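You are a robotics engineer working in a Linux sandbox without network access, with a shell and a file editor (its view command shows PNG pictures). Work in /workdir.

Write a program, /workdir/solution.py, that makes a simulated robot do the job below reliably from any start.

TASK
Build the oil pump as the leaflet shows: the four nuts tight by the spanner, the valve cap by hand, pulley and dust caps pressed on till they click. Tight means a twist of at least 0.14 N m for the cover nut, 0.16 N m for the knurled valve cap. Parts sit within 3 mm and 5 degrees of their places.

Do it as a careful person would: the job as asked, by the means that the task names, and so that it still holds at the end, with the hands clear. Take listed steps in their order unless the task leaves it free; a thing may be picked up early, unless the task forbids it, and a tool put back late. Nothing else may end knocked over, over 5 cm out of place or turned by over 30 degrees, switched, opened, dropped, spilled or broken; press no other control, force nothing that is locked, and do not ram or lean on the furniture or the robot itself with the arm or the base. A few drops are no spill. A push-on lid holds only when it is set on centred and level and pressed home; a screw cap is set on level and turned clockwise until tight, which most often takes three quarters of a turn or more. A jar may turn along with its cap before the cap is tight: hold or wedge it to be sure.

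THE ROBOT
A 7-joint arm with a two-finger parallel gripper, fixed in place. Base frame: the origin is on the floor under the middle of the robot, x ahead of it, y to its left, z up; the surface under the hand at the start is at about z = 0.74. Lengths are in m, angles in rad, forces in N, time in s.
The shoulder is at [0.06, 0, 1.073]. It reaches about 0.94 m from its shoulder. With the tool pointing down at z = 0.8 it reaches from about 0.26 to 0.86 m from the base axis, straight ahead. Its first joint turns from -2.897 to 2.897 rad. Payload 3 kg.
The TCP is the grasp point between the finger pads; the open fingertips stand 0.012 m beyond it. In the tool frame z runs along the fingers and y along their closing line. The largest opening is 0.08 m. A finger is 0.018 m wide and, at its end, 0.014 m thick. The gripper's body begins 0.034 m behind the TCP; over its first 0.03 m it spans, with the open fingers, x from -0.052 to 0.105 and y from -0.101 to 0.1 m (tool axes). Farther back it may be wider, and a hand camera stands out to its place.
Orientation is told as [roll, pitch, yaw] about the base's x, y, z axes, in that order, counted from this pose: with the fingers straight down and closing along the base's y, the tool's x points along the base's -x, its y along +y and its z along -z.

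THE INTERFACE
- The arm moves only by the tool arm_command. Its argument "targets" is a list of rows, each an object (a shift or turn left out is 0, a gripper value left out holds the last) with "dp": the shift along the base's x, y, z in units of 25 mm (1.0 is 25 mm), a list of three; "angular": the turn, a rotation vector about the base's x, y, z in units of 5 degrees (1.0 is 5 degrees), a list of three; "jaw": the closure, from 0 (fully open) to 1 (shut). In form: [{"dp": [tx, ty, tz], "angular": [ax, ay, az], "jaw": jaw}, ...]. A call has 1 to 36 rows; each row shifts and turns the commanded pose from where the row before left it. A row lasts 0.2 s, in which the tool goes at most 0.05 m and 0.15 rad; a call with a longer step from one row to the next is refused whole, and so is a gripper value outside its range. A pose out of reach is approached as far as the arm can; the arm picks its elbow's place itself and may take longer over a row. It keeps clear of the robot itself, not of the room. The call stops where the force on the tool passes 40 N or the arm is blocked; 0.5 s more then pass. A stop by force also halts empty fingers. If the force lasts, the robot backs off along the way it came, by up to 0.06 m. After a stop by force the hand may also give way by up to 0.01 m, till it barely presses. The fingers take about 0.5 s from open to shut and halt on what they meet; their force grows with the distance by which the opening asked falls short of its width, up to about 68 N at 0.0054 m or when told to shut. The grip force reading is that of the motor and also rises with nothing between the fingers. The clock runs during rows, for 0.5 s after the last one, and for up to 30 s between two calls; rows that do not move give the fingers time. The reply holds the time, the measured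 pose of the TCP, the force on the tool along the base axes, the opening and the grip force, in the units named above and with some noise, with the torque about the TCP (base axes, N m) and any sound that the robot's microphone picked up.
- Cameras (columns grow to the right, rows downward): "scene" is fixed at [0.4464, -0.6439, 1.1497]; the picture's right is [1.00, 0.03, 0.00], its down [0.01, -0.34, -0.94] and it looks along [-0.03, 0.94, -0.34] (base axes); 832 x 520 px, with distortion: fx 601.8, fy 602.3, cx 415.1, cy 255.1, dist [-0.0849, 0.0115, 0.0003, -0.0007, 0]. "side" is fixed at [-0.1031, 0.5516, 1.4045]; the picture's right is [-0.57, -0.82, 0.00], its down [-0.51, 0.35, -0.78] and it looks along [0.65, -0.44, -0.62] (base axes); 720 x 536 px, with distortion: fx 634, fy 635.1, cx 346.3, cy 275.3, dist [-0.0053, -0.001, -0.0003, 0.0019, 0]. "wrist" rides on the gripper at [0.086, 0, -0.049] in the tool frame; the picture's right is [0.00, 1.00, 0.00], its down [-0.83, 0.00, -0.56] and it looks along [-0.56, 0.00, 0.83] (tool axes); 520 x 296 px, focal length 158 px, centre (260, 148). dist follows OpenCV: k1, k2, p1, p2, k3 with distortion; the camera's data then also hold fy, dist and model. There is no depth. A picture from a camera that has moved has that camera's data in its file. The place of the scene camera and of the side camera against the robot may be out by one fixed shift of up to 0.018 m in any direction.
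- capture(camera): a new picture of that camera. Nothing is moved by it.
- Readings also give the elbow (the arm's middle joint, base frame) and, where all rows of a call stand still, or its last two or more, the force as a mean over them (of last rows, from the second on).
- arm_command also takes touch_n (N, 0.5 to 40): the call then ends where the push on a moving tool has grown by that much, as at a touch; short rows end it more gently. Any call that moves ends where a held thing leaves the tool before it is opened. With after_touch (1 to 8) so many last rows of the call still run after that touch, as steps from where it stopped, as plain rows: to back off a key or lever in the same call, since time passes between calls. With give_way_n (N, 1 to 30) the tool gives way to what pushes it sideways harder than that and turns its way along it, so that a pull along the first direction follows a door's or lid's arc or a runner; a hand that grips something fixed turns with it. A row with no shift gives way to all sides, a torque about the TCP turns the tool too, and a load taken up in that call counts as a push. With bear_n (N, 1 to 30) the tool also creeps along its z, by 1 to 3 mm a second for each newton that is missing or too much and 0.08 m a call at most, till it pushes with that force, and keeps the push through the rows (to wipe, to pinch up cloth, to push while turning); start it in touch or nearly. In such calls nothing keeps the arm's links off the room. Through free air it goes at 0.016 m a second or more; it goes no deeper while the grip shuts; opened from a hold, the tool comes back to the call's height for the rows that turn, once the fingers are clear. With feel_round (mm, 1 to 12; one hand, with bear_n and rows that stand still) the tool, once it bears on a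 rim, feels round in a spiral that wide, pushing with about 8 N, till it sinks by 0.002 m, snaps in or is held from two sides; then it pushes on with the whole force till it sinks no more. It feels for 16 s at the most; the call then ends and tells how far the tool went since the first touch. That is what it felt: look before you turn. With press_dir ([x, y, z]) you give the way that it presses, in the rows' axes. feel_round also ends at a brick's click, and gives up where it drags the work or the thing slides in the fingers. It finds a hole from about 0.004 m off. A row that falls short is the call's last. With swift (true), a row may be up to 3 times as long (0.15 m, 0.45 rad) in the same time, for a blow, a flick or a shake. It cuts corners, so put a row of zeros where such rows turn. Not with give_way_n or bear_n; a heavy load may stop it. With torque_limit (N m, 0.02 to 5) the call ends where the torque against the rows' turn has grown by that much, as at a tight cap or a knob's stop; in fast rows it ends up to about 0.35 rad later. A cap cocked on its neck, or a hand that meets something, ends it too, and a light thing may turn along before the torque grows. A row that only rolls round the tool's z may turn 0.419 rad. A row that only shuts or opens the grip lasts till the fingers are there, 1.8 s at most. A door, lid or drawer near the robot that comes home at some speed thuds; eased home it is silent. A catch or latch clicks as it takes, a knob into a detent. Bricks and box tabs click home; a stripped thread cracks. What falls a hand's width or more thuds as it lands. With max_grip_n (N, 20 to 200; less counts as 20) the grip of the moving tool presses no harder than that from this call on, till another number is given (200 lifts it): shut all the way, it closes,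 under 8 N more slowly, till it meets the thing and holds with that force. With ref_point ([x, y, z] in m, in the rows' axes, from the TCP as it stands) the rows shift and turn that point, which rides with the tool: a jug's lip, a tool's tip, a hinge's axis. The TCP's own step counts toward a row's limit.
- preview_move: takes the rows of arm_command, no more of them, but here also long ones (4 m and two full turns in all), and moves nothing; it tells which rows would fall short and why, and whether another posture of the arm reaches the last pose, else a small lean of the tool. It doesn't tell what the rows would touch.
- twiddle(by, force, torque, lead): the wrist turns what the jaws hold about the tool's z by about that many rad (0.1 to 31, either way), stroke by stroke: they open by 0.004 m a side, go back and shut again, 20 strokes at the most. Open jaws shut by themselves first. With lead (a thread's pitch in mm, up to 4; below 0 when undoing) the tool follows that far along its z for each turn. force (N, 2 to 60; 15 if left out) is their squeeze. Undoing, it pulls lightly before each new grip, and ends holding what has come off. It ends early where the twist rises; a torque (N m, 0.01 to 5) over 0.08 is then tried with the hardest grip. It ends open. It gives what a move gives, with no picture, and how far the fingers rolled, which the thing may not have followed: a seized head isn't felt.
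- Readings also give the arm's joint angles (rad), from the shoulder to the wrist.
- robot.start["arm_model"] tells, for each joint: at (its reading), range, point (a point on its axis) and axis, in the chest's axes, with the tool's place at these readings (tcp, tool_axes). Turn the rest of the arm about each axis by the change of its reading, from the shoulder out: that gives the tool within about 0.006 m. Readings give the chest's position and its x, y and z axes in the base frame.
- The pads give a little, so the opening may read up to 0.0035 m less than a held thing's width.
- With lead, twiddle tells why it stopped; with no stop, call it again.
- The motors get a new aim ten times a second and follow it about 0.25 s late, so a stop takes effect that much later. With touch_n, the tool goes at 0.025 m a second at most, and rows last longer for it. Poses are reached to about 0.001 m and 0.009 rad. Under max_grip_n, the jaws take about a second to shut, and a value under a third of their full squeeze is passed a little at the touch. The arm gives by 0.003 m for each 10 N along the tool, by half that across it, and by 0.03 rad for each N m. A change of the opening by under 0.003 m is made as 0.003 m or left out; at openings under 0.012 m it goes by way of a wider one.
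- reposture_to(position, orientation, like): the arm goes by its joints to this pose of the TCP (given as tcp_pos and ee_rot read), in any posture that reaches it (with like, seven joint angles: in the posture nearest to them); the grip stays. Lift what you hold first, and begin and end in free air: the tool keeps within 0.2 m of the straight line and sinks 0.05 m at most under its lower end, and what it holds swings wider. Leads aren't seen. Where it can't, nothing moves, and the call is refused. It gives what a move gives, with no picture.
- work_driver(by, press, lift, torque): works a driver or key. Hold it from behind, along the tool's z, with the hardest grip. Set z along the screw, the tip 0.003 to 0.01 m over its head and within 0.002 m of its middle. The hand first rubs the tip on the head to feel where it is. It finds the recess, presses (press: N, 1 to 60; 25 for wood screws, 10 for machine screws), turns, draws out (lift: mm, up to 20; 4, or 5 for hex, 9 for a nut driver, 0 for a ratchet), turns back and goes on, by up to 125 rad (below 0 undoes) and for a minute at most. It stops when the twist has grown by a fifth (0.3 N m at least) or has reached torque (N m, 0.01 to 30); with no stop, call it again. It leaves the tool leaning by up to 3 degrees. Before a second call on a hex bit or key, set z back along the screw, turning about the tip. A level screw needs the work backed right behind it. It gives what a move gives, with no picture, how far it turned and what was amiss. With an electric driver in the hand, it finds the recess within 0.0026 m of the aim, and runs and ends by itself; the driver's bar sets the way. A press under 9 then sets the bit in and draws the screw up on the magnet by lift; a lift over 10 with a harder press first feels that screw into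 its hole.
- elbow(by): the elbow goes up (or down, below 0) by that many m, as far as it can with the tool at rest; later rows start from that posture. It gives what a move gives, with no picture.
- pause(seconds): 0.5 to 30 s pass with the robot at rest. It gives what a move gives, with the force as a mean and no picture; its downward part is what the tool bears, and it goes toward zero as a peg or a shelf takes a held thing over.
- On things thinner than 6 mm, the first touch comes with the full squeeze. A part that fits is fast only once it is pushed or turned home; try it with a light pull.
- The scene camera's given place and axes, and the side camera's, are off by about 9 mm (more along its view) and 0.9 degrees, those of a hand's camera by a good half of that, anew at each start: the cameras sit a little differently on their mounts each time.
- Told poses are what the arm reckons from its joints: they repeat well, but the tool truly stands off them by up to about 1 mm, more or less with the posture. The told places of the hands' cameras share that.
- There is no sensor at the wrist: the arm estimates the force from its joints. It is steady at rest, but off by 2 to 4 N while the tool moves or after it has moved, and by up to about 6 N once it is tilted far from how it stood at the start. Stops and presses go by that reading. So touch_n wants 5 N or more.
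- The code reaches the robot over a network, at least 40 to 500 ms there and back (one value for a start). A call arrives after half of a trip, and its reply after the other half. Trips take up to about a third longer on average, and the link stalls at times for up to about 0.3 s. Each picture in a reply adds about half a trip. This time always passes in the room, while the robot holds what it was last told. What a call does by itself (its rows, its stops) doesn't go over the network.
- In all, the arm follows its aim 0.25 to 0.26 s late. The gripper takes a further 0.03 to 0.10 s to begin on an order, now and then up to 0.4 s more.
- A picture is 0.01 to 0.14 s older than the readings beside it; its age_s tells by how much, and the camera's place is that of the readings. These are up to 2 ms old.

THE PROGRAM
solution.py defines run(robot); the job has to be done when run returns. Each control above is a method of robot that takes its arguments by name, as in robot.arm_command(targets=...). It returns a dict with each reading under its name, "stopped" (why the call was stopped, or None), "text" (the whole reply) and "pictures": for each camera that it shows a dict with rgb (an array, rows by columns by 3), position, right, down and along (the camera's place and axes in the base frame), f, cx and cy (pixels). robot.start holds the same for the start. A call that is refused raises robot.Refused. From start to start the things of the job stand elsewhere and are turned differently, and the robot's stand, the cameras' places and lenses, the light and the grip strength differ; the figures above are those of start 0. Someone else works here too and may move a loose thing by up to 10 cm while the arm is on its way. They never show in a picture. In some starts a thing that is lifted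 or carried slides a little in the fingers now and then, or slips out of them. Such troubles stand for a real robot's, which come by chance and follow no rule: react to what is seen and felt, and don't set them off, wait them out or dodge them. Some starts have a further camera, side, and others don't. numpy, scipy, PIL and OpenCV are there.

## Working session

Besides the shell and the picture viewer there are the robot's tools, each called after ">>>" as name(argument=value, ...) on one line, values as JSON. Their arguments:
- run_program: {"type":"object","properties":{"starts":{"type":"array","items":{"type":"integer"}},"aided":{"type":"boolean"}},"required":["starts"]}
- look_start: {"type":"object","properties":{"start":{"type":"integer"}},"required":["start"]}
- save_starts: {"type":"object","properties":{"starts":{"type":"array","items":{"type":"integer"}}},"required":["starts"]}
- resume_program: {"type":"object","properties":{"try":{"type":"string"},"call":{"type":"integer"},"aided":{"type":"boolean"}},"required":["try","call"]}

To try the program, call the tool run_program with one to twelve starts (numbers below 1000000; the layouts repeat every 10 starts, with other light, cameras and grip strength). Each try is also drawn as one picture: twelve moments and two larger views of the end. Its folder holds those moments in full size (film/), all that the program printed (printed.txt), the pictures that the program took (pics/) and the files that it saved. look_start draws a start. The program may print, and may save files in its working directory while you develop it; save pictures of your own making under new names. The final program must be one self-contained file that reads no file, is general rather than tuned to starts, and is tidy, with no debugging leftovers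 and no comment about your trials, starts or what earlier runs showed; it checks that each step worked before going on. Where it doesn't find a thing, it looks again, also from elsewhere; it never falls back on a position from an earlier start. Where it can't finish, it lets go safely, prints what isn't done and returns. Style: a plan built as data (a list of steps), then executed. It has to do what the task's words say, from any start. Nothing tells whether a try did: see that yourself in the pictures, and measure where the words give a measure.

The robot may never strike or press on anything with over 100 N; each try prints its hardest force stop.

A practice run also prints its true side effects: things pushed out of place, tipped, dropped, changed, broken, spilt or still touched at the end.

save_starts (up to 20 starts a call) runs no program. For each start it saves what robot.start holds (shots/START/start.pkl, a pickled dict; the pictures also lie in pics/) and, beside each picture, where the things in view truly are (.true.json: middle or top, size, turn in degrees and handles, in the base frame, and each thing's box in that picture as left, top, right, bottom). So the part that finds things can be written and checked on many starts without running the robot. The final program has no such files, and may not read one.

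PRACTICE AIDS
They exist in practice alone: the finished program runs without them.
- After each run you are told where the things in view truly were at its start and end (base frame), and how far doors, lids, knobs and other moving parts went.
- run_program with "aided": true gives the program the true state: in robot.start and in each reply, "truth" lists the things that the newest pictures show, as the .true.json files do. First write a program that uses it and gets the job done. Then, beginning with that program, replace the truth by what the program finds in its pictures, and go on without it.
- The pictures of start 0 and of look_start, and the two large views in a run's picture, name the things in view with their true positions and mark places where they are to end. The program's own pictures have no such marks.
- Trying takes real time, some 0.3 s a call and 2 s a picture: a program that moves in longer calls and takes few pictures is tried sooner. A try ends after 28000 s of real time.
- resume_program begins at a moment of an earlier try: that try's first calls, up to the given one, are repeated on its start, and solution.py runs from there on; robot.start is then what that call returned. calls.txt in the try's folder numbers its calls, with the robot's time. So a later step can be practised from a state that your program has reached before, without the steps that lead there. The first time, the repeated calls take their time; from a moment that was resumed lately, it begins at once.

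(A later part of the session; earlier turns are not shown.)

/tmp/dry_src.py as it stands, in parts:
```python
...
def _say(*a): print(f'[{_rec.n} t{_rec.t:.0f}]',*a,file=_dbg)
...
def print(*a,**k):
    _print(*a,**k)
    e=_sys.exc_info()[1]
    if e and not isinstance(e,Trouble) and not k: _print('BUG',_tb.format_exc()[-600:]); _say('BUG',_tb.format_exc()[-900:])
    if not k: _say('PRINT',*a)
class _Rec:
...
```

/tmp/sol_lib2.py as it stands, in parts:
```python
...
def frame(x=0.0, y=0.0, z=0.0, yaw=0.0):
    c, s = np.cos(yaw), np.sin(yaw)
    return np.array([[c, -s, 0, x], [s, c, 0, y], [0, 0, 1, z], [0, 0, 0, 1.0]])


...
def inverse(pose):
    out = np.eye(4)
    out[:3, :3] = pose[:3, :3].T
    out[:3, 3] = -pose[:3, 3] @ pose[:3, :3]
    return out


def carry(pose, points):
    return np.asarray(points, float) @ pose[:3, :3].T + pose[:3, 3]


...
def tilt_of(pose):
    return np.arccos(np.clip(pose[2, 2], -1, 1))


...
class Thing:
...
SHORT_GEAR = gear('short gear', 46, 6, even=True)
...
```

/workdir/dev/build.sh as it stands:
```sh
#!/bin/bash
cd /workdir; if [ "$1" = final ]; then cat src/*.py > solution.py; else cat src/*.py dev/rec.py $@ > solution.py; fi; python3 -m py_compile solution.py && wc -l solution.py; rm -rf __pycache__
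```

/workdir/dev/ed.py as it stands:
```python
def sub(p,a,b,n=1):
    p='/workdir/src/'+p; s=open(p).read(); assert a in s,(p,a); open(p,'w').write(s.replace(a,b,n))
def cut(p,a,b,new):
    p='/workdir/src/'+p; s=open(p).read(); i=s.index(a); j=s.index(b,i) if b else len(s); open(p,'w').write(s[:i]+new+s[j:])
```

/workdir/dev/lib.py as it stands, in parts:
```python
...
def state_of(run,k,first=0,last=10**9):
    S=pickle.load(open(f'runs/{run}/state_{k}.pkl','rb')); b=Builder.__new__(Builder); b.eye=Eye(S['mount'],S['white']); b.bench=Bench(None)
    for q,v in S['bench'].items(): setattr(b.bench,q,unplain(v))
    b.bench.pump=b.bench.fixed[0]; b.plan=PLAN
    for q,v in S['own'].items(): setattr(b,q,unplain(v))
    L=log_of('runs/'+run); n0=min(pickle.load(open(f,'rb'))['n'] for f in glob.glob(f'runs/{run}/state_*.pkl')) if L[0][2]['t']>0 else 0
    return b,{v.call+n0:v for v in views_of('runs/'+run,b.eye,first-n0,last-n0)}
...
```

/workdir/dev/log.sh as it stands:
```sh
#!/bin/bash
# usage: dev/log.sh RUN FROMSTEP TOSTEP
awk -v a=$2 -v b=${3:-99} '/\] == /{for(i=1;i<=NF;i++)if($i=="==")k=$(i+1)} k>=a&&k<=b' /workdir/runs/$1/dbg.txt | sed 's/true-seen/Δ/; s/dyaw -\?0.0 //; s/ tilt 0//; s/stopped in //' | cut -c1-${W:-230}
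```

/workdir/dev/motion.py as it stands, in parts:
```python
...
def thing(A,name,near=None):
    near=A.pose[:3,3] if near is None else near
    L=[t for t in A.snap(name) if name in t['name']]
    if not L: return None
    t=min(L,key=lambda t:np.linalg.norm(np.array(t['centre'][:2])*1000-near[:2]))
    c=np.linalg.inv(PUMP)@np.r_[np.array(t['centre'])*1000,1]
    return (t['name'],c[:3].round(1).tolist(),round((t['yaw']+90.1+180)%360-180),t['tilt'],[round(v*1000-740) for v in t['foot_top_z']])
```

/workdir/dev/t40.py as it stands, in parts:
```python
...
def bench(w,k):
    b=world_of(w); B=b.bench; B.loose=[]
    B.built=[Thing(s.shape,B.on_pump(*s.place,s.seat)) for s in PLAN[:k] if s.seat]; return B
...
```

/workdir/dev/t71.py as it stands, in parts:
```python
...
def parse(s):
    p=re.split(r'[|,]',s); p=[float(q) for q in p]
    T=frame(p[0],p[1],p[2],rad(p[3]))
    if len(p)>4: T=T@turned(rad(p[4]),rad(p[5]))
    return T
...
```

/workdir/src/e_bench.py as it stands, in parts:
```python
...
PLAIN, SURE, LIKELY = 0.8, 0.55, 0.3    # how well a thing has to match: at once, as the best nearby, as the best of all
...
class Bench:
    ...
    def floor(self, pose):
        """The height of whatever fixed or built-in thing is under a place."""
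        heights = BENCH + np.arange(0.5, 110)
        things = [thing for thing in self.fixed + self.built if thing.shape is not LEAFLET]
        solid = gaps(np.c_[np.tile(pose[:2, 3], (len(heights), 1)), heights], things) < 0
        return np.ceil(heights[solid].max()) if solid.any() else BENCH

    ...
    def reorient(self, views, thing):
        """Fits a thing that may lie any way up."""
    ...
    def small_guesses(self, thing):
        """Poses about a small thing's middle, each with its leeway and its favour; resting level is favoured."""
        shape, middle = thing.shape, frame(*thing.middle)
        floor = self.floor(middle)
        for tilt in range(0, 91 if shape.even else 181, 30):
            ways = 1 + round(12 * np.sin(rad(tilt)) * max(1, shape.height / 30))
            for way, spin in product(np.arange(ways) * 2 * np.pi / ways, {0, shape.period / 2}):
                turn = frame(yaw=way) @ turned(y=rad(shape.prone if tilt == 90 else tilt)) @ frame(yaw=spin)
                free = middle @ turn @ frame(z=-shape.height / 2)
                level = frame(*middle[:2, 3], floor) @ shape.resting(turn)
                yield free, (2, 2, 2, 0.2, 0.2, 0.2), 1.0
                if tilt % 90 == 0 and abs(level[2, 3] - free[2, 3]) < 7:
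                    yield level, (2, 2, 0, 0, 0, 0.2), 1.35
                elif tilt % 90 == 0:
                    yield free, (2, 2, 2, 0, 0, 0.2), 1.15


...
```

View /workdir/v/a.png

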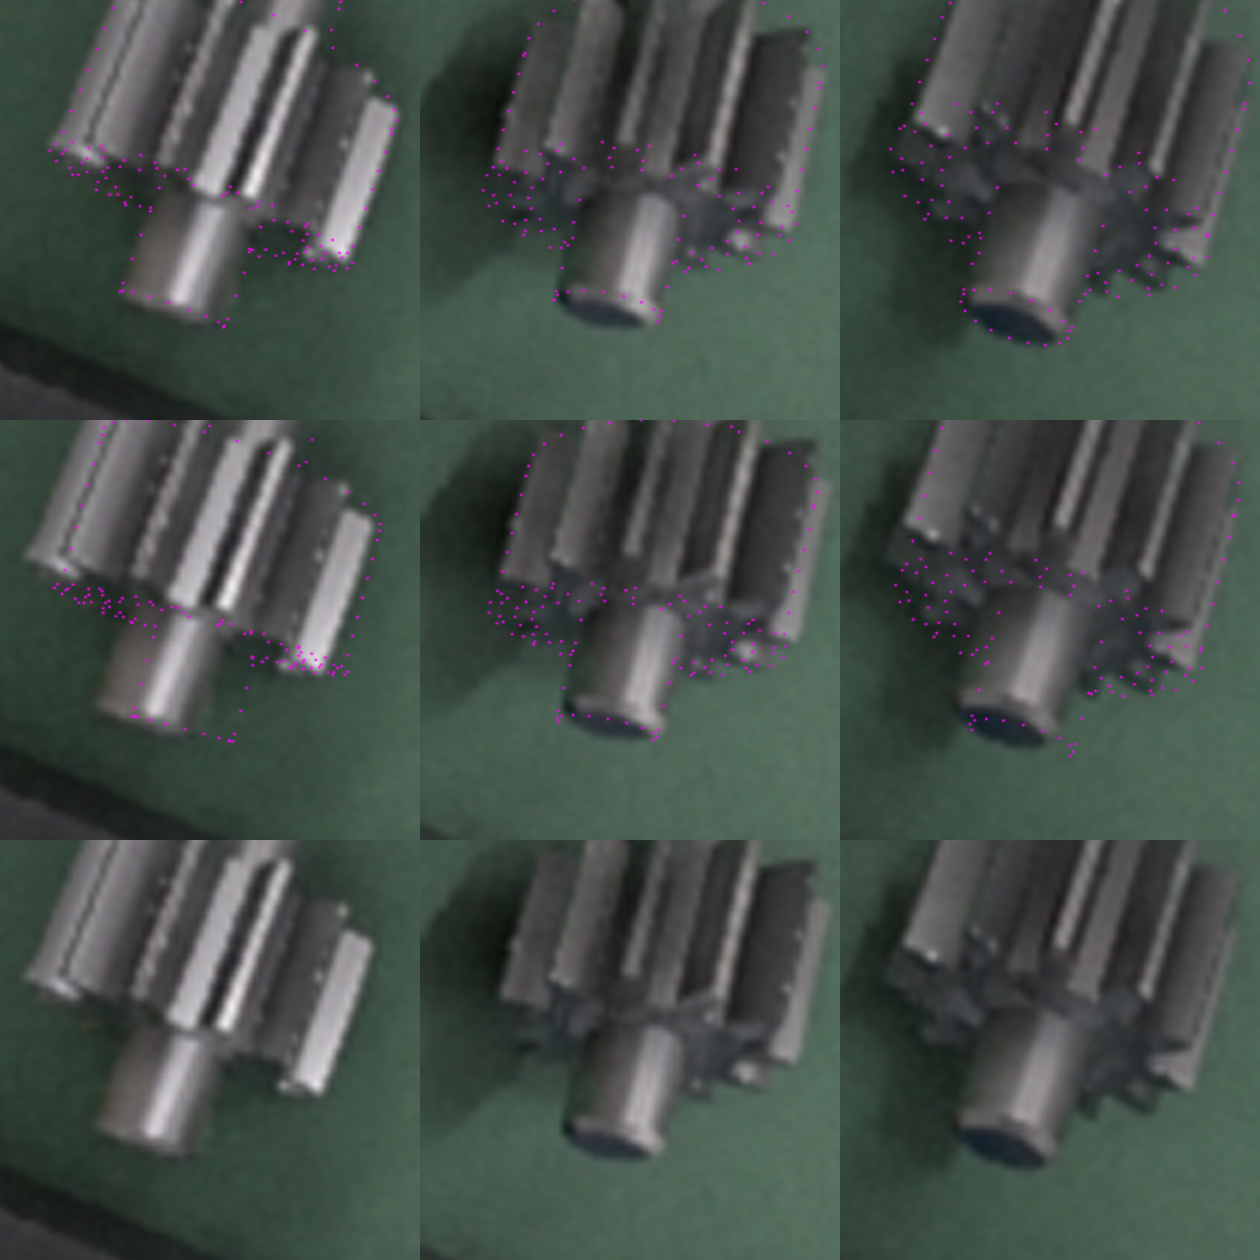

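```bash
cd /workdir && python3 - <<'E'
import sys; sys.path.insert(0,'dev')
from ed import *
sub('e_bench.py','''        floor = self.floor(middle)
        for tilt in''','''        floor = self.floor(middle)
        for spin in {k * shape.period / 4 for k in range(4)}:
            yield thing.pose @ frame(yaw=spin), (2, 2, 2, 0.15, 0.15, 0.15), 1.0
        for tilt in''')
E
cat > dev/t78.py <<'E'
from lib import *
from t71 import parse
b,V=state_of('057_start105',8,400,920)
P=b.bench.pump.pose
g=next(t for t in b.bench.loose if t.shape is SHORT_GEAR); b.bench.loose.remove(g)
for c,s in ((411,'43.8,-146.6,4.2|106.1|8.7,50.9'),(417,'13.2,-133.1,32.8|11.6|9.4,97.5'),(491,'44.3,-146.0,4.3|106.7|7.7,49.9'),(555,'43.9,-146.1,4.1|106.6|8.2,49.4'),(629,'43.7,-146.1,4.3|106.4|8.3,49.8'),(695,'43.6,-145.9,3.5|106.3|7.6,48.6'),(839,'47.5,-147.1,3.4|36.7|1.3,48.7'),(845,'68.5,-154.8,12.1|112.0|6.2,70.1')):
    views=[V[c-k] for k in (4,2,0)]
    t=Thing(SHORT_GEAR,P@parse(s),askew=True); b.bench.reorient(views,t); s1=t.score
    if t.score<SURE: b.bench.reorient(views,t)
    print(c,round(s1,2),round(t.score,2),carry(inverse(P),t.middle),np.degrees(tilt_of(t.pose)).round())
E
python3 dev/t78.py; W=170 dev/log.sh 057_start108 8 10 | grep -v "^\[[0-9]* t[0-9]*\] grasp"
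```

```text
411 0.64 0.64 [  41.13 -128.1    17.77] 49.0
417 0.36 0.33 [  33.3  -130.92   25.08] 90.0
491 0.61 0.61 [  40.89 -128.11   17.81] 50.0
555 0.67 0.67 [  41.18 -128.28   17.92] 49.0
629 0.6 0.6 [  41.52 -127.86   17.53] 49.0
695 0.58 0.58 [  41.46 -127.99   18.17] 49.0
839 0.7 0.7 [  62.02 -137.29   18.79] 49.0
845 0.46 0.74 [  61.72 -137.31   18.52] 49.0
[281 t441] == 8 set in the short gear (15, 0) cpu 50 real 484
[291 t453] visit short gear 1 (-28.8,77.1,0.0|13.2) 0.80 
[299 t467] took (-28.8,77.2,0.0|13.2) 0.89  hand (-28.4,77.3,63.2|-106.9|0.1,0.3) hold (0.2,0.0,-46.6|120.0) w11.0
[300 t468]    stop: row 4: the held thing left the tool   z75.2 [-0.8, 0.9, 0.9] w0.0
[300 t468] PRINT set in the short gear: the part has slipped out of the fingers
[319 t492] candidates short gear [('(-85.4,104.6,3.9|-27.1|0.3,50.9)', np.float64(0.34)), ('(-68.4,114.4,13.2|-99.5|-5.5,69.9)', np.float64(0.23)), ('(-61.9,93.1,0.0|-1.0
[325 t509] visit short gear 3 (-87.7,104.1,4.4|-5.4|15.0,50.0) 0.67 
[331 t526] visit short gear 3 (-84.0,104.9,2.0|-4.7|18.6,39.9) 0.69 
[337 t545] visit short gear 3 (-84.0,101.0,17.0|-2.6|23.3,86.9) 0.21 
[337 t545] searched (-23.5,67.1,28.6|1.1) missing [] last ('short gear', '(-84.0,104.9,2.0|-4.7|18.6,39.9)', np.float64(0.69)) cpu 100
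[351 t575] visit short gear 3 (-86.5,104.4,3.4|-3.7|18.0,45.7) 0.73 
[361 t595] took (-86.5,104.4,3.4|-3.7|18.0,45.7) 0.76  hand (-54.2,89.4,55.1|145.0|11.2,1.9) hold (36.0,-0.0,-35.2|-143.5|29.7,40.2) w10.6
[365 t604] put down (-79.1,160.5,0.0|60.1) hand (-81.7,158.5,69.0|-156.4|-0.2,49.9)
[367 t608] visit short gear 1 (-78.5,160.2,0.0|90.0) 1.21 
[377 t622] took (-78.5,160.1,0.0|90.1) 1.09  hand (-78.1,159.6,62.7|135.1) hold (0.2,0.0,-46.6|-45.0) w10.8
[381 t633]    stop: row 16: touch   z74.3 [0.2, 0.2, 2.1] w10.8
[381 t633] lowered True (15.1,0.7,27.7|134.4) [0.2 0.2 2.1]
[387 t641] seated True (15.0,0.0,27.0|164.4) 1.12 
[387 t641] == 9 lay on the gasket (0, 0) cpu 107 real 672
[397 t653] visit gasket 1 (-305.5,-12.7,26.0|1.7) 1.00 
[405 t665] took (-305.4,-12.6,26.0|1.7) 0.95  hand (-305.2,-12.2,50.7|-178.2) hold (0.2,0.0,-8.7|-180.0) w57.2
[406 t669]    stop: row 11: the held thing left the tool   z100.8 [0.3, 1.2, 0.6] w39.6
[406 t669] PRINT lay on the gasket: the part has slipped out of the fingers
[425 t691] candidates gasket [('(-143.4,-6.1,13.3|10.4|2.3,13.6)', np.float64(0.98))]
[431 t728] visit gasket 3 (-143.6,-6.0,13.1|-169.5|-2.3,-13.7) 0.99 
[431 t728] searched (-127.4,-5.3,92.1|1.1|0.3,-0.2) missing [] last ('gasket', '(-143.6,-6.0,13.1|-169.5|-2.3,-13.7)', np.float64(0.99)) cpu 144
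[445 t746] visit gasket 3 (-143.5,-6.1,13.1|-169.6|-2.2,-13.7) 0.99 
[453 t762] took (-143.5,-6.2,13.0|-169.5|-2.2,-13.7) 0.99  hand (-154.4,-9.3,43.3|-170.1|-2.5,6.3) hold (-10.3,0.0,-16.5|0.0|0.0,-20.0) w57.2
[454 t764]    stop: row 6: the held thing left the tool   z109.0 [1.0, -0.8, 0.8] w45.8
[454 t764] put down (-54.0,-126.7,0.0|-15.2) hand (-130.0,10.1,109.0|172.1|-2.0,8.0)
[454 t764] PRINT lay on the gasket: the part has slipped out of the fingers
[473 t786] candidates gasket [('(-140.9,-0.6,15.4|-1.4|5.9,15.1)', np.float64(0.93)), ('(-330.1,-33.4,23.7|99.1|-50.2,6.0)', np.float64(0.4))]
[479 t823] visit gasket 3 (-141.0,-0.5,15.7|-1.4|6.0,15.0) 0.96 
[479 t823] searched (-117.5,9.0,94.1|172.5|-2.0,-12.0) missing [] last ('gasket', '(-141.0,-0.5,15.7|-1.4|6.0,15.0)', np.float64(0.96)) cpu 184
[493 t842] visit gasket 3 (-140.9,-0.6,15.3|178.6|-6.1,-15.2) 0.94 
[500 t856] took (-141.0,-0.6,15.5|178.6|-6.1,-15.2) 0.95  hand (-127.1,-2.1,37.9|176.2|-6.4,24.7) hold (14.8,0.0,-0.9|0.0|0.0,-40.0) w57.6
[502 t862] hold seen [0.6, 0.0, -1.0] [0.1, 1.6, 0.1] 1.04  w57.4 
[505 t868] put down (45.8,175.4,0.0|75.0) hand (42.8,160.2,91.0|74.9)
[507 t870] visit gasket 1 (49.4,165.5,0.0|82.6) 1.00 
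[515 t882] took (49.3,164.9,0.0|82.5) 0.97  hand (50.0,164.9,26.0|82.6) hold (-0.3,0.0,-11.7|0.0) w57.2
[517 t887] hold seen [0.3, 0.1, -0.3] [-0.1, -0.1, -0.1] 0.89  w57.2 
[522 t897] lowered True (-0.2,-0.1,63.7|180.0|-0.1,0.2) [-0.1 -1.   2.3]
[528 t905] seated True (0.0,0.0,60.0|-180.0) 0.89 
[528 t905] == 10 set on the cover (0, 0) cpu 188 real 935
[538 t917] visit cover 1 (-308.4,91.9,14.0|1.8) 0.95 
[545 t928] took (-308.4,92.1,14.0|1.8) 0.76  hand (-307.9,91.0,44.4|-178.2|0.0,-12.0) hold (-3.1,0.0,-15.6|-180.0|-0.0,-12.0) w57.6
[547 t933] hold seen [0.3, 0.2, -0.4] [0.2, 0.2, 0.0] 0.82  w57.6 
[550 t940] lowered True (0.1,0.4,61.8|-0.1|0.2,0.1) [-0.9 -1.7 -0.6]
[556 t948] seated True (0.0,0.0,62.0|-0.2) 1.03 
```

```bash
cd /workdir && grep -B3 -A9 "PRINT" runs/057_start106/dbg.txt | cut -c1-165 | grep -v "grasp" | head -48; echo; grep -A7 -B4 "slid too far" runs/057_start107/dbg.txt | cut -c1-165 | grep -v "^[-0-9]"
```

```text
[346 t464] took (-279.8,-48.9,26.0|6.1) 0.96  hand (-279.9,-49.1,50.5|-173.6) hold (-0.2,0.0,-8.7|-180.0) w57.2
[347 t467]    stop: stopped in row 11: the held thing left the tool   z110.2 [0.9, -0.4, -0.7] w48.3
[347 t467] PRINT lay on the gasket: the part has slipped out of the fingers
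[366 t486] candidates gasket [('(-135.3,-23.9,22.0|7.2|12.3,7.1)', np.float64(0.88)), ('(-284.6,-68.6,12.0|91.5|4.5,-9.5)', np.float64(0.16))]
[372 t521] visit gasket 3 (-135.4,-23.8,21.7|7.2|12.3,7.2) 0.92 
[372 t521] searched (-117.2,-20.1,101.5|2.6|0.2,-0.1) missing [] last ('gasket', '(-135.4,-23.8,21.7|7.2|12.3,7.2)', np.float64(0.92)) cpu 118
[386 t535] visit gasket 3 (-135.5,-23.9,21.7|7.2|12.3,7.2) 0.92 
[393 t550] took (-135.5,-23.9,21.7|7.2|12.3,7.2) 0.94  hand (-136.7,-24.5,42.9|-173.4|-0.0,14.9) hold (0.5,-0.2,-6.3|179.2|12.2,22.3) w56.2
[395 t554] hold seen [-0.2, -0.0, -0.4] [0.2, 0.3, -0.4] 0.95  w56.2 
[398 t558] put down (-5.9,136.3,0.0|37.3) hand (-6.9,135.3,49.8|-143.1|0.0,15.2)
[400 t563] visit gasket 1 (-7.0,136.3,0.0|38.2) 1.00 
--
[808 t1107] took (241.4,-66.3,14.0|52.1) 1.24  hand (241.0,-66.8,44.5|142.2) hold (-0.5,0.0,-14.4|-90.0) w12.4
[809 t1109]    stop: stopped in row 6: the held thing left the tool   z49.9 [0.5, 1.0, 0.5] w0.0
[809 t1109] PRINT run down a nut: the part has slipped out of the fingers
[828 t1126] candidates nut [('(149.9,-63.5,0.0|14.5)', np.float64(1.01)), ('(149.5,-70.8,16.8|81.5|2.4,81.4)', np.float64(0.17)), ('(45.5,13.0,85.0|29.7)', np.float6
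[834 t1139] visit nut 3 (150.0,-63.5,0.0|74.6) 1.08 
[834 t1139] searched (124.2,-39.2,35.5|48.2|-0.4,-0.1) missing [] last ('nut', '(150.0,-63.5,0.0|74.6)', np.float64(1.08)) cpu 135
[844 t1151] visit nut 1 (150.0,-63.6,0.0|75.9) 1.25 
[854 t1164] took (150.1,-63.4,0.0|75.5) 0.96  hand (149.6,-63.3,35.9|-14.6|-0.0,21.9) hold (7.7,0.0,-18.4|90.0|-22.0,0.0) w12.2
[859 t1176]    stop: stopped in row 7: touch   z101.0 [-0.1, 0.5, 3.1] w12.2
[861 t1179]    stop: stopped in row 3: touch   z100.9 [1.6, 1.7, 1.4] w11.9
[864 t1182] window [189.  99.]
--
[1319 t1859] took (267.9,81.7,14.0|-0.0) 1.01  hand (268.4,81.6,45.5|120.3) hold (-0.1,0.0,-15.5|-120.0) w25.7
[1320 t1861]    stop: stopped in row 8: the held thing left the tool   z45.1 [2.6, 1.3, 0.4] w0.0
[1320 t1861] PRINT screw on the valve cap: the part has slipped out of the fingers
[1339 t1880] candidates valve cap [('(164.1,34.0,6.3|-161.3|5.2,32.2)', np.float64(1.11)), ('(151.8,27.9,18.0|40.6|2.2,110.3)', np.float64(0.57)), ('(311.9,-92.4,31.
[1345 t1902] visit valve cap 3 (164.1,34.4,6.0|-116.3|25.0,20.2) 1.05 
[1345 t1902] searched (134.9,23.4,29.6|53.7) missing [] last ('valve cap', '(164.1,34.4,6.0|-116.3|25.0,20.2)', np.float64(1.05)) cpu 163
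[1359 t1916] visit valve cap 3 (164.1,34.2,6.1|-116.8|24.5,19.9) 1.13 
[1366 t1929] took (164.1,33.9,7.0|-116.8|24.5,19.9) 0.85  hand (155.8,33.2,41.3|-154.2|7.9,10.5) hold (-4.3,-0.0,-19.9|35.8|11.7,16.2) w25.7
[1370 t1937] put down (138.1,160.7,0.0|-179.9) hand (140.3,158.5,39.7|144.3|-0.3,-20.0)
[1378 t1946] visit valve cap 3 (137.5,161.6,0.0|45.0) 1.16 
--
[1574 t2233] lowered True (-22.2,-49.8,29.8|-14.9) [0.2 2.1 4.4]
[1576 t2237]    stop:  snap  z45.8 [-1.7, -0.9, 14.1] w17.0
[1582 t2244] seated True (-22.0,-50.2,29.0|-14.9) 1.03 
[1582 t2244] PRINT the pump is built
[1583 t2246] end real 2684 MB 256

[951 t1349] nut (-42.2,-19.2,74.0|46.4) 1.15 
[951 t1349] corner (-42.0,-19.0,80.0|136.4) 108.0 
[953 t1352] hold seen [0.0, 0.0, 0.0] [0.0, 0.0, -0.0] 0.99  w12.5 (10.5,-0.0,-16.7|-0.3|0.1,-17.7)
[953 t1352] dbg fit_spanner TypeError("'NoneType' object is not subscriptable")
[953 t1352] PRINT tighten a nut: the spanner has slid too far in the fingers
[955 t1357] hold seen [0.0, 0.0, -0.0] [0.0, -0.0, -0.0] 1.06  w12.5 (9.7,0.0,-13.9|-0.3|0.1,-19.9)
[960 t1364] visit spanner 1 (364.6,27.6,24.0|102.2) 0.95 
[970 t1376] visit spanner 1 (364.4,27.5,24.0|102.2) 1.00 
[970 t1376] grasp (364.4,27.5,34.0|102.2) -> (365.0,27.3,34.0|102.3)
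[978 t1386] took (364.6,27.5,24.0|102.3) 1.03  hand (365.0,26.8,49.7|102.6) hold (0.3,0.0,-10.4|0.0) w13.3
[980 t1392] nut (-42.2,-19.1,74.3|103.9) 1.10 
[980 t1392] corner (-42.0,-19.0,80.0|133.9) 102.0 
```

```bash
cd /workdir && cat dev/inject.py; df -h /workdir | tail -1
```

```text
# ---- dev: drops made on purpose, to try the recovery (starts from 500 on)
if _START>=500:
    _rng=np.random.default_rng(_START); _todo=[None]; TRIES=5
    _SKIP={12,13,14}; _ONLY=None
    _c2=carry_out
    def _fake(b,step):
        b.take_spanner(); p=b.bench.on_pump(*step.place,74)
        _todo[0]=_todo[0] and int(_rng.integers(1,4))
        b.look_at(p,p[2,3]+55,75,35)
        for _ in range(2):
            hs=[b.with_jaw(b.bench.on_pump(*step.place,100,a)@frame(-20)) for a in _rng.permutation(24)*15]
            b.move(next(h for h in hs if strain(h)<1)); b.check_hold()
    def carry_out(b,step):
        k=_k[0]
        if k in _SKIP: _k[0]+=1; return True
        _todo[0]=1 if (step.shape and k!=15 or 16<=k<=20) and (not _ONLY or k in _ONLY) else None
        if 16<=k<=19: step=Step(step.name,_fake,place=step.place)
        ok=_c2(b,step)
        if not ok:
            _say('FAILED',k,step.name); print('FAILED',k)
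            try: b.recover(step)
            except Trouble: pass
        return True
    _mv=Worker.move
    def move(s,goal,width=None):
        if s.held and _todo[0]:
            _todo[0]-=1
            if _todo[0]: return _mv(s,goal,width)
            real=s.arm.robot
            class R:
                Refused=real.Refused
                def arm_command(q,targets,**k):
                    i=int(_rng.integers(1,len(targets))); rows=[dict(r) for r in targets[:i+2]]; rows[i]['jaw']=max(0,1-(s.arm.width+8)/80)
                    r=real.arm_command(targets=rows,**k); h=r.get('heard')
                    r=real.arm_command(targets=[{'jaw':1.0}]); r['stopped']='the held thing left the tool'
                    _say('INJECTED drop of',s.held.shape.name,'row',i,'of',len(targets),h); return r
            s.arm.robot=R()
            try: return _mv(s,goal,width)
            finally: s.arm.robot=real
        return _mv(s,goal,width)
    Worker.move=move
/dev/vda        252G   17G   66G  20% /
```

```bash
cd /workdir && for r in runs/052_start*; do echo "$r $(tail -1 $r/dbg.txt) inj $(grep -c INJECTED $r/dbg.txt) $(grep FAILED $r/dbg.txt | grep -v PRINT | cut -d']' -f2 | tr '\n' ';')"; done; grep -n "_ONLY=" runs/052_start510/solution.py
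```

```text
runs/052_start510 [2841 t4780] end real 6580 MB 527 inj 22  FAILED 5 set in a dowel; FAILED 23 screw on the valve cap;
runs/052_start511 [974 t1841] end real 3333 MB 555 inj 5  FAILED 5 set in a dowel; FAILED 7 set in the long gear;
runs/052_start512 [4924 t8972] end real 10822 MB 530 inj 18  FAILED 8 set in the short gear; FAILED 17 tighten a nut; FAILED 18 tighten a nut; FAILED 19 tighten a nut; FAILED 20 put the spanner back; FAILED 23 screw on the valve cap; FAILED 26 press on the pulley; FAILED 27 press on a dust cap; FAILED 28 press on a dust cap;
runs/052_start513 [3222 t5368] end real 8820 MB 552 inj 21  FAILED 8 set in the short gear; FAILED 21 set in the piston; FAILED 22 set in the spring;
runs/052_start514 [2851 t6046] end real 7634 MB 510 inj 21  FAILED 5 set in a dowel;
runs/052_start515 [2102 t3608] end real 5455 MB 476 inj 22  FAILED 28 press on a dust cap;
runs/052_start516 [3235 t5751] end real 8203 MB 500 inj 21  FAILED 21 set in the piston; FAILED 22 set in the spring;
runs/052_start517 [2822 t5471] end real 8593 MB 529 inj 10  FAILED 4 set in a dowel; FAILED 5 set in a dowel; FAILED 8 set in the short gear; FAILED 16 tighten a nut; FAILED 17 tighten a nut; FAILED 18 tighten a nut; FAILED 19 tighten a nut; FAILED 20 put the spanner back; FAILED 21 set in the piston; FAILED 22 set in the spring; FAILED 23 screw on the valve cap; FAILED 24 set in the shaft seal; FAILED 25 press the seal home; FAILED 26 press on the pulley; FAILED 27 press on a dust cap; FAILED 28 press on a dust cap;
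2012:    _SKIP={12,13,14}; _ONLY=None
```

```bash
cd /workdir && python3 - <<'E'
s=open('dev/inject.py').read()
s=s.replace("TRIES=5","TRIES=8")
s=s.replace("_ONLY=None","_ONLY=[[2,7,10,21,24,27],[4,8,9,16,22,26],[6,8,11,17,23,28],[5,7,10,11,22,24],[3,6,9,18,21,23]][_START%5]")
s+='''
    _add=_Rec.add
    def _capped(s,x):
        _add(s,x)
        if _tm.time()-_T0>3600: _say('TIME CAP'); raise SystemExit
    _Rec.add=_capped
'''
open('dev/inject.py','w').write(s)
E
dev/build.sh dev/inject.py
```

```text
2193 solution.py
```

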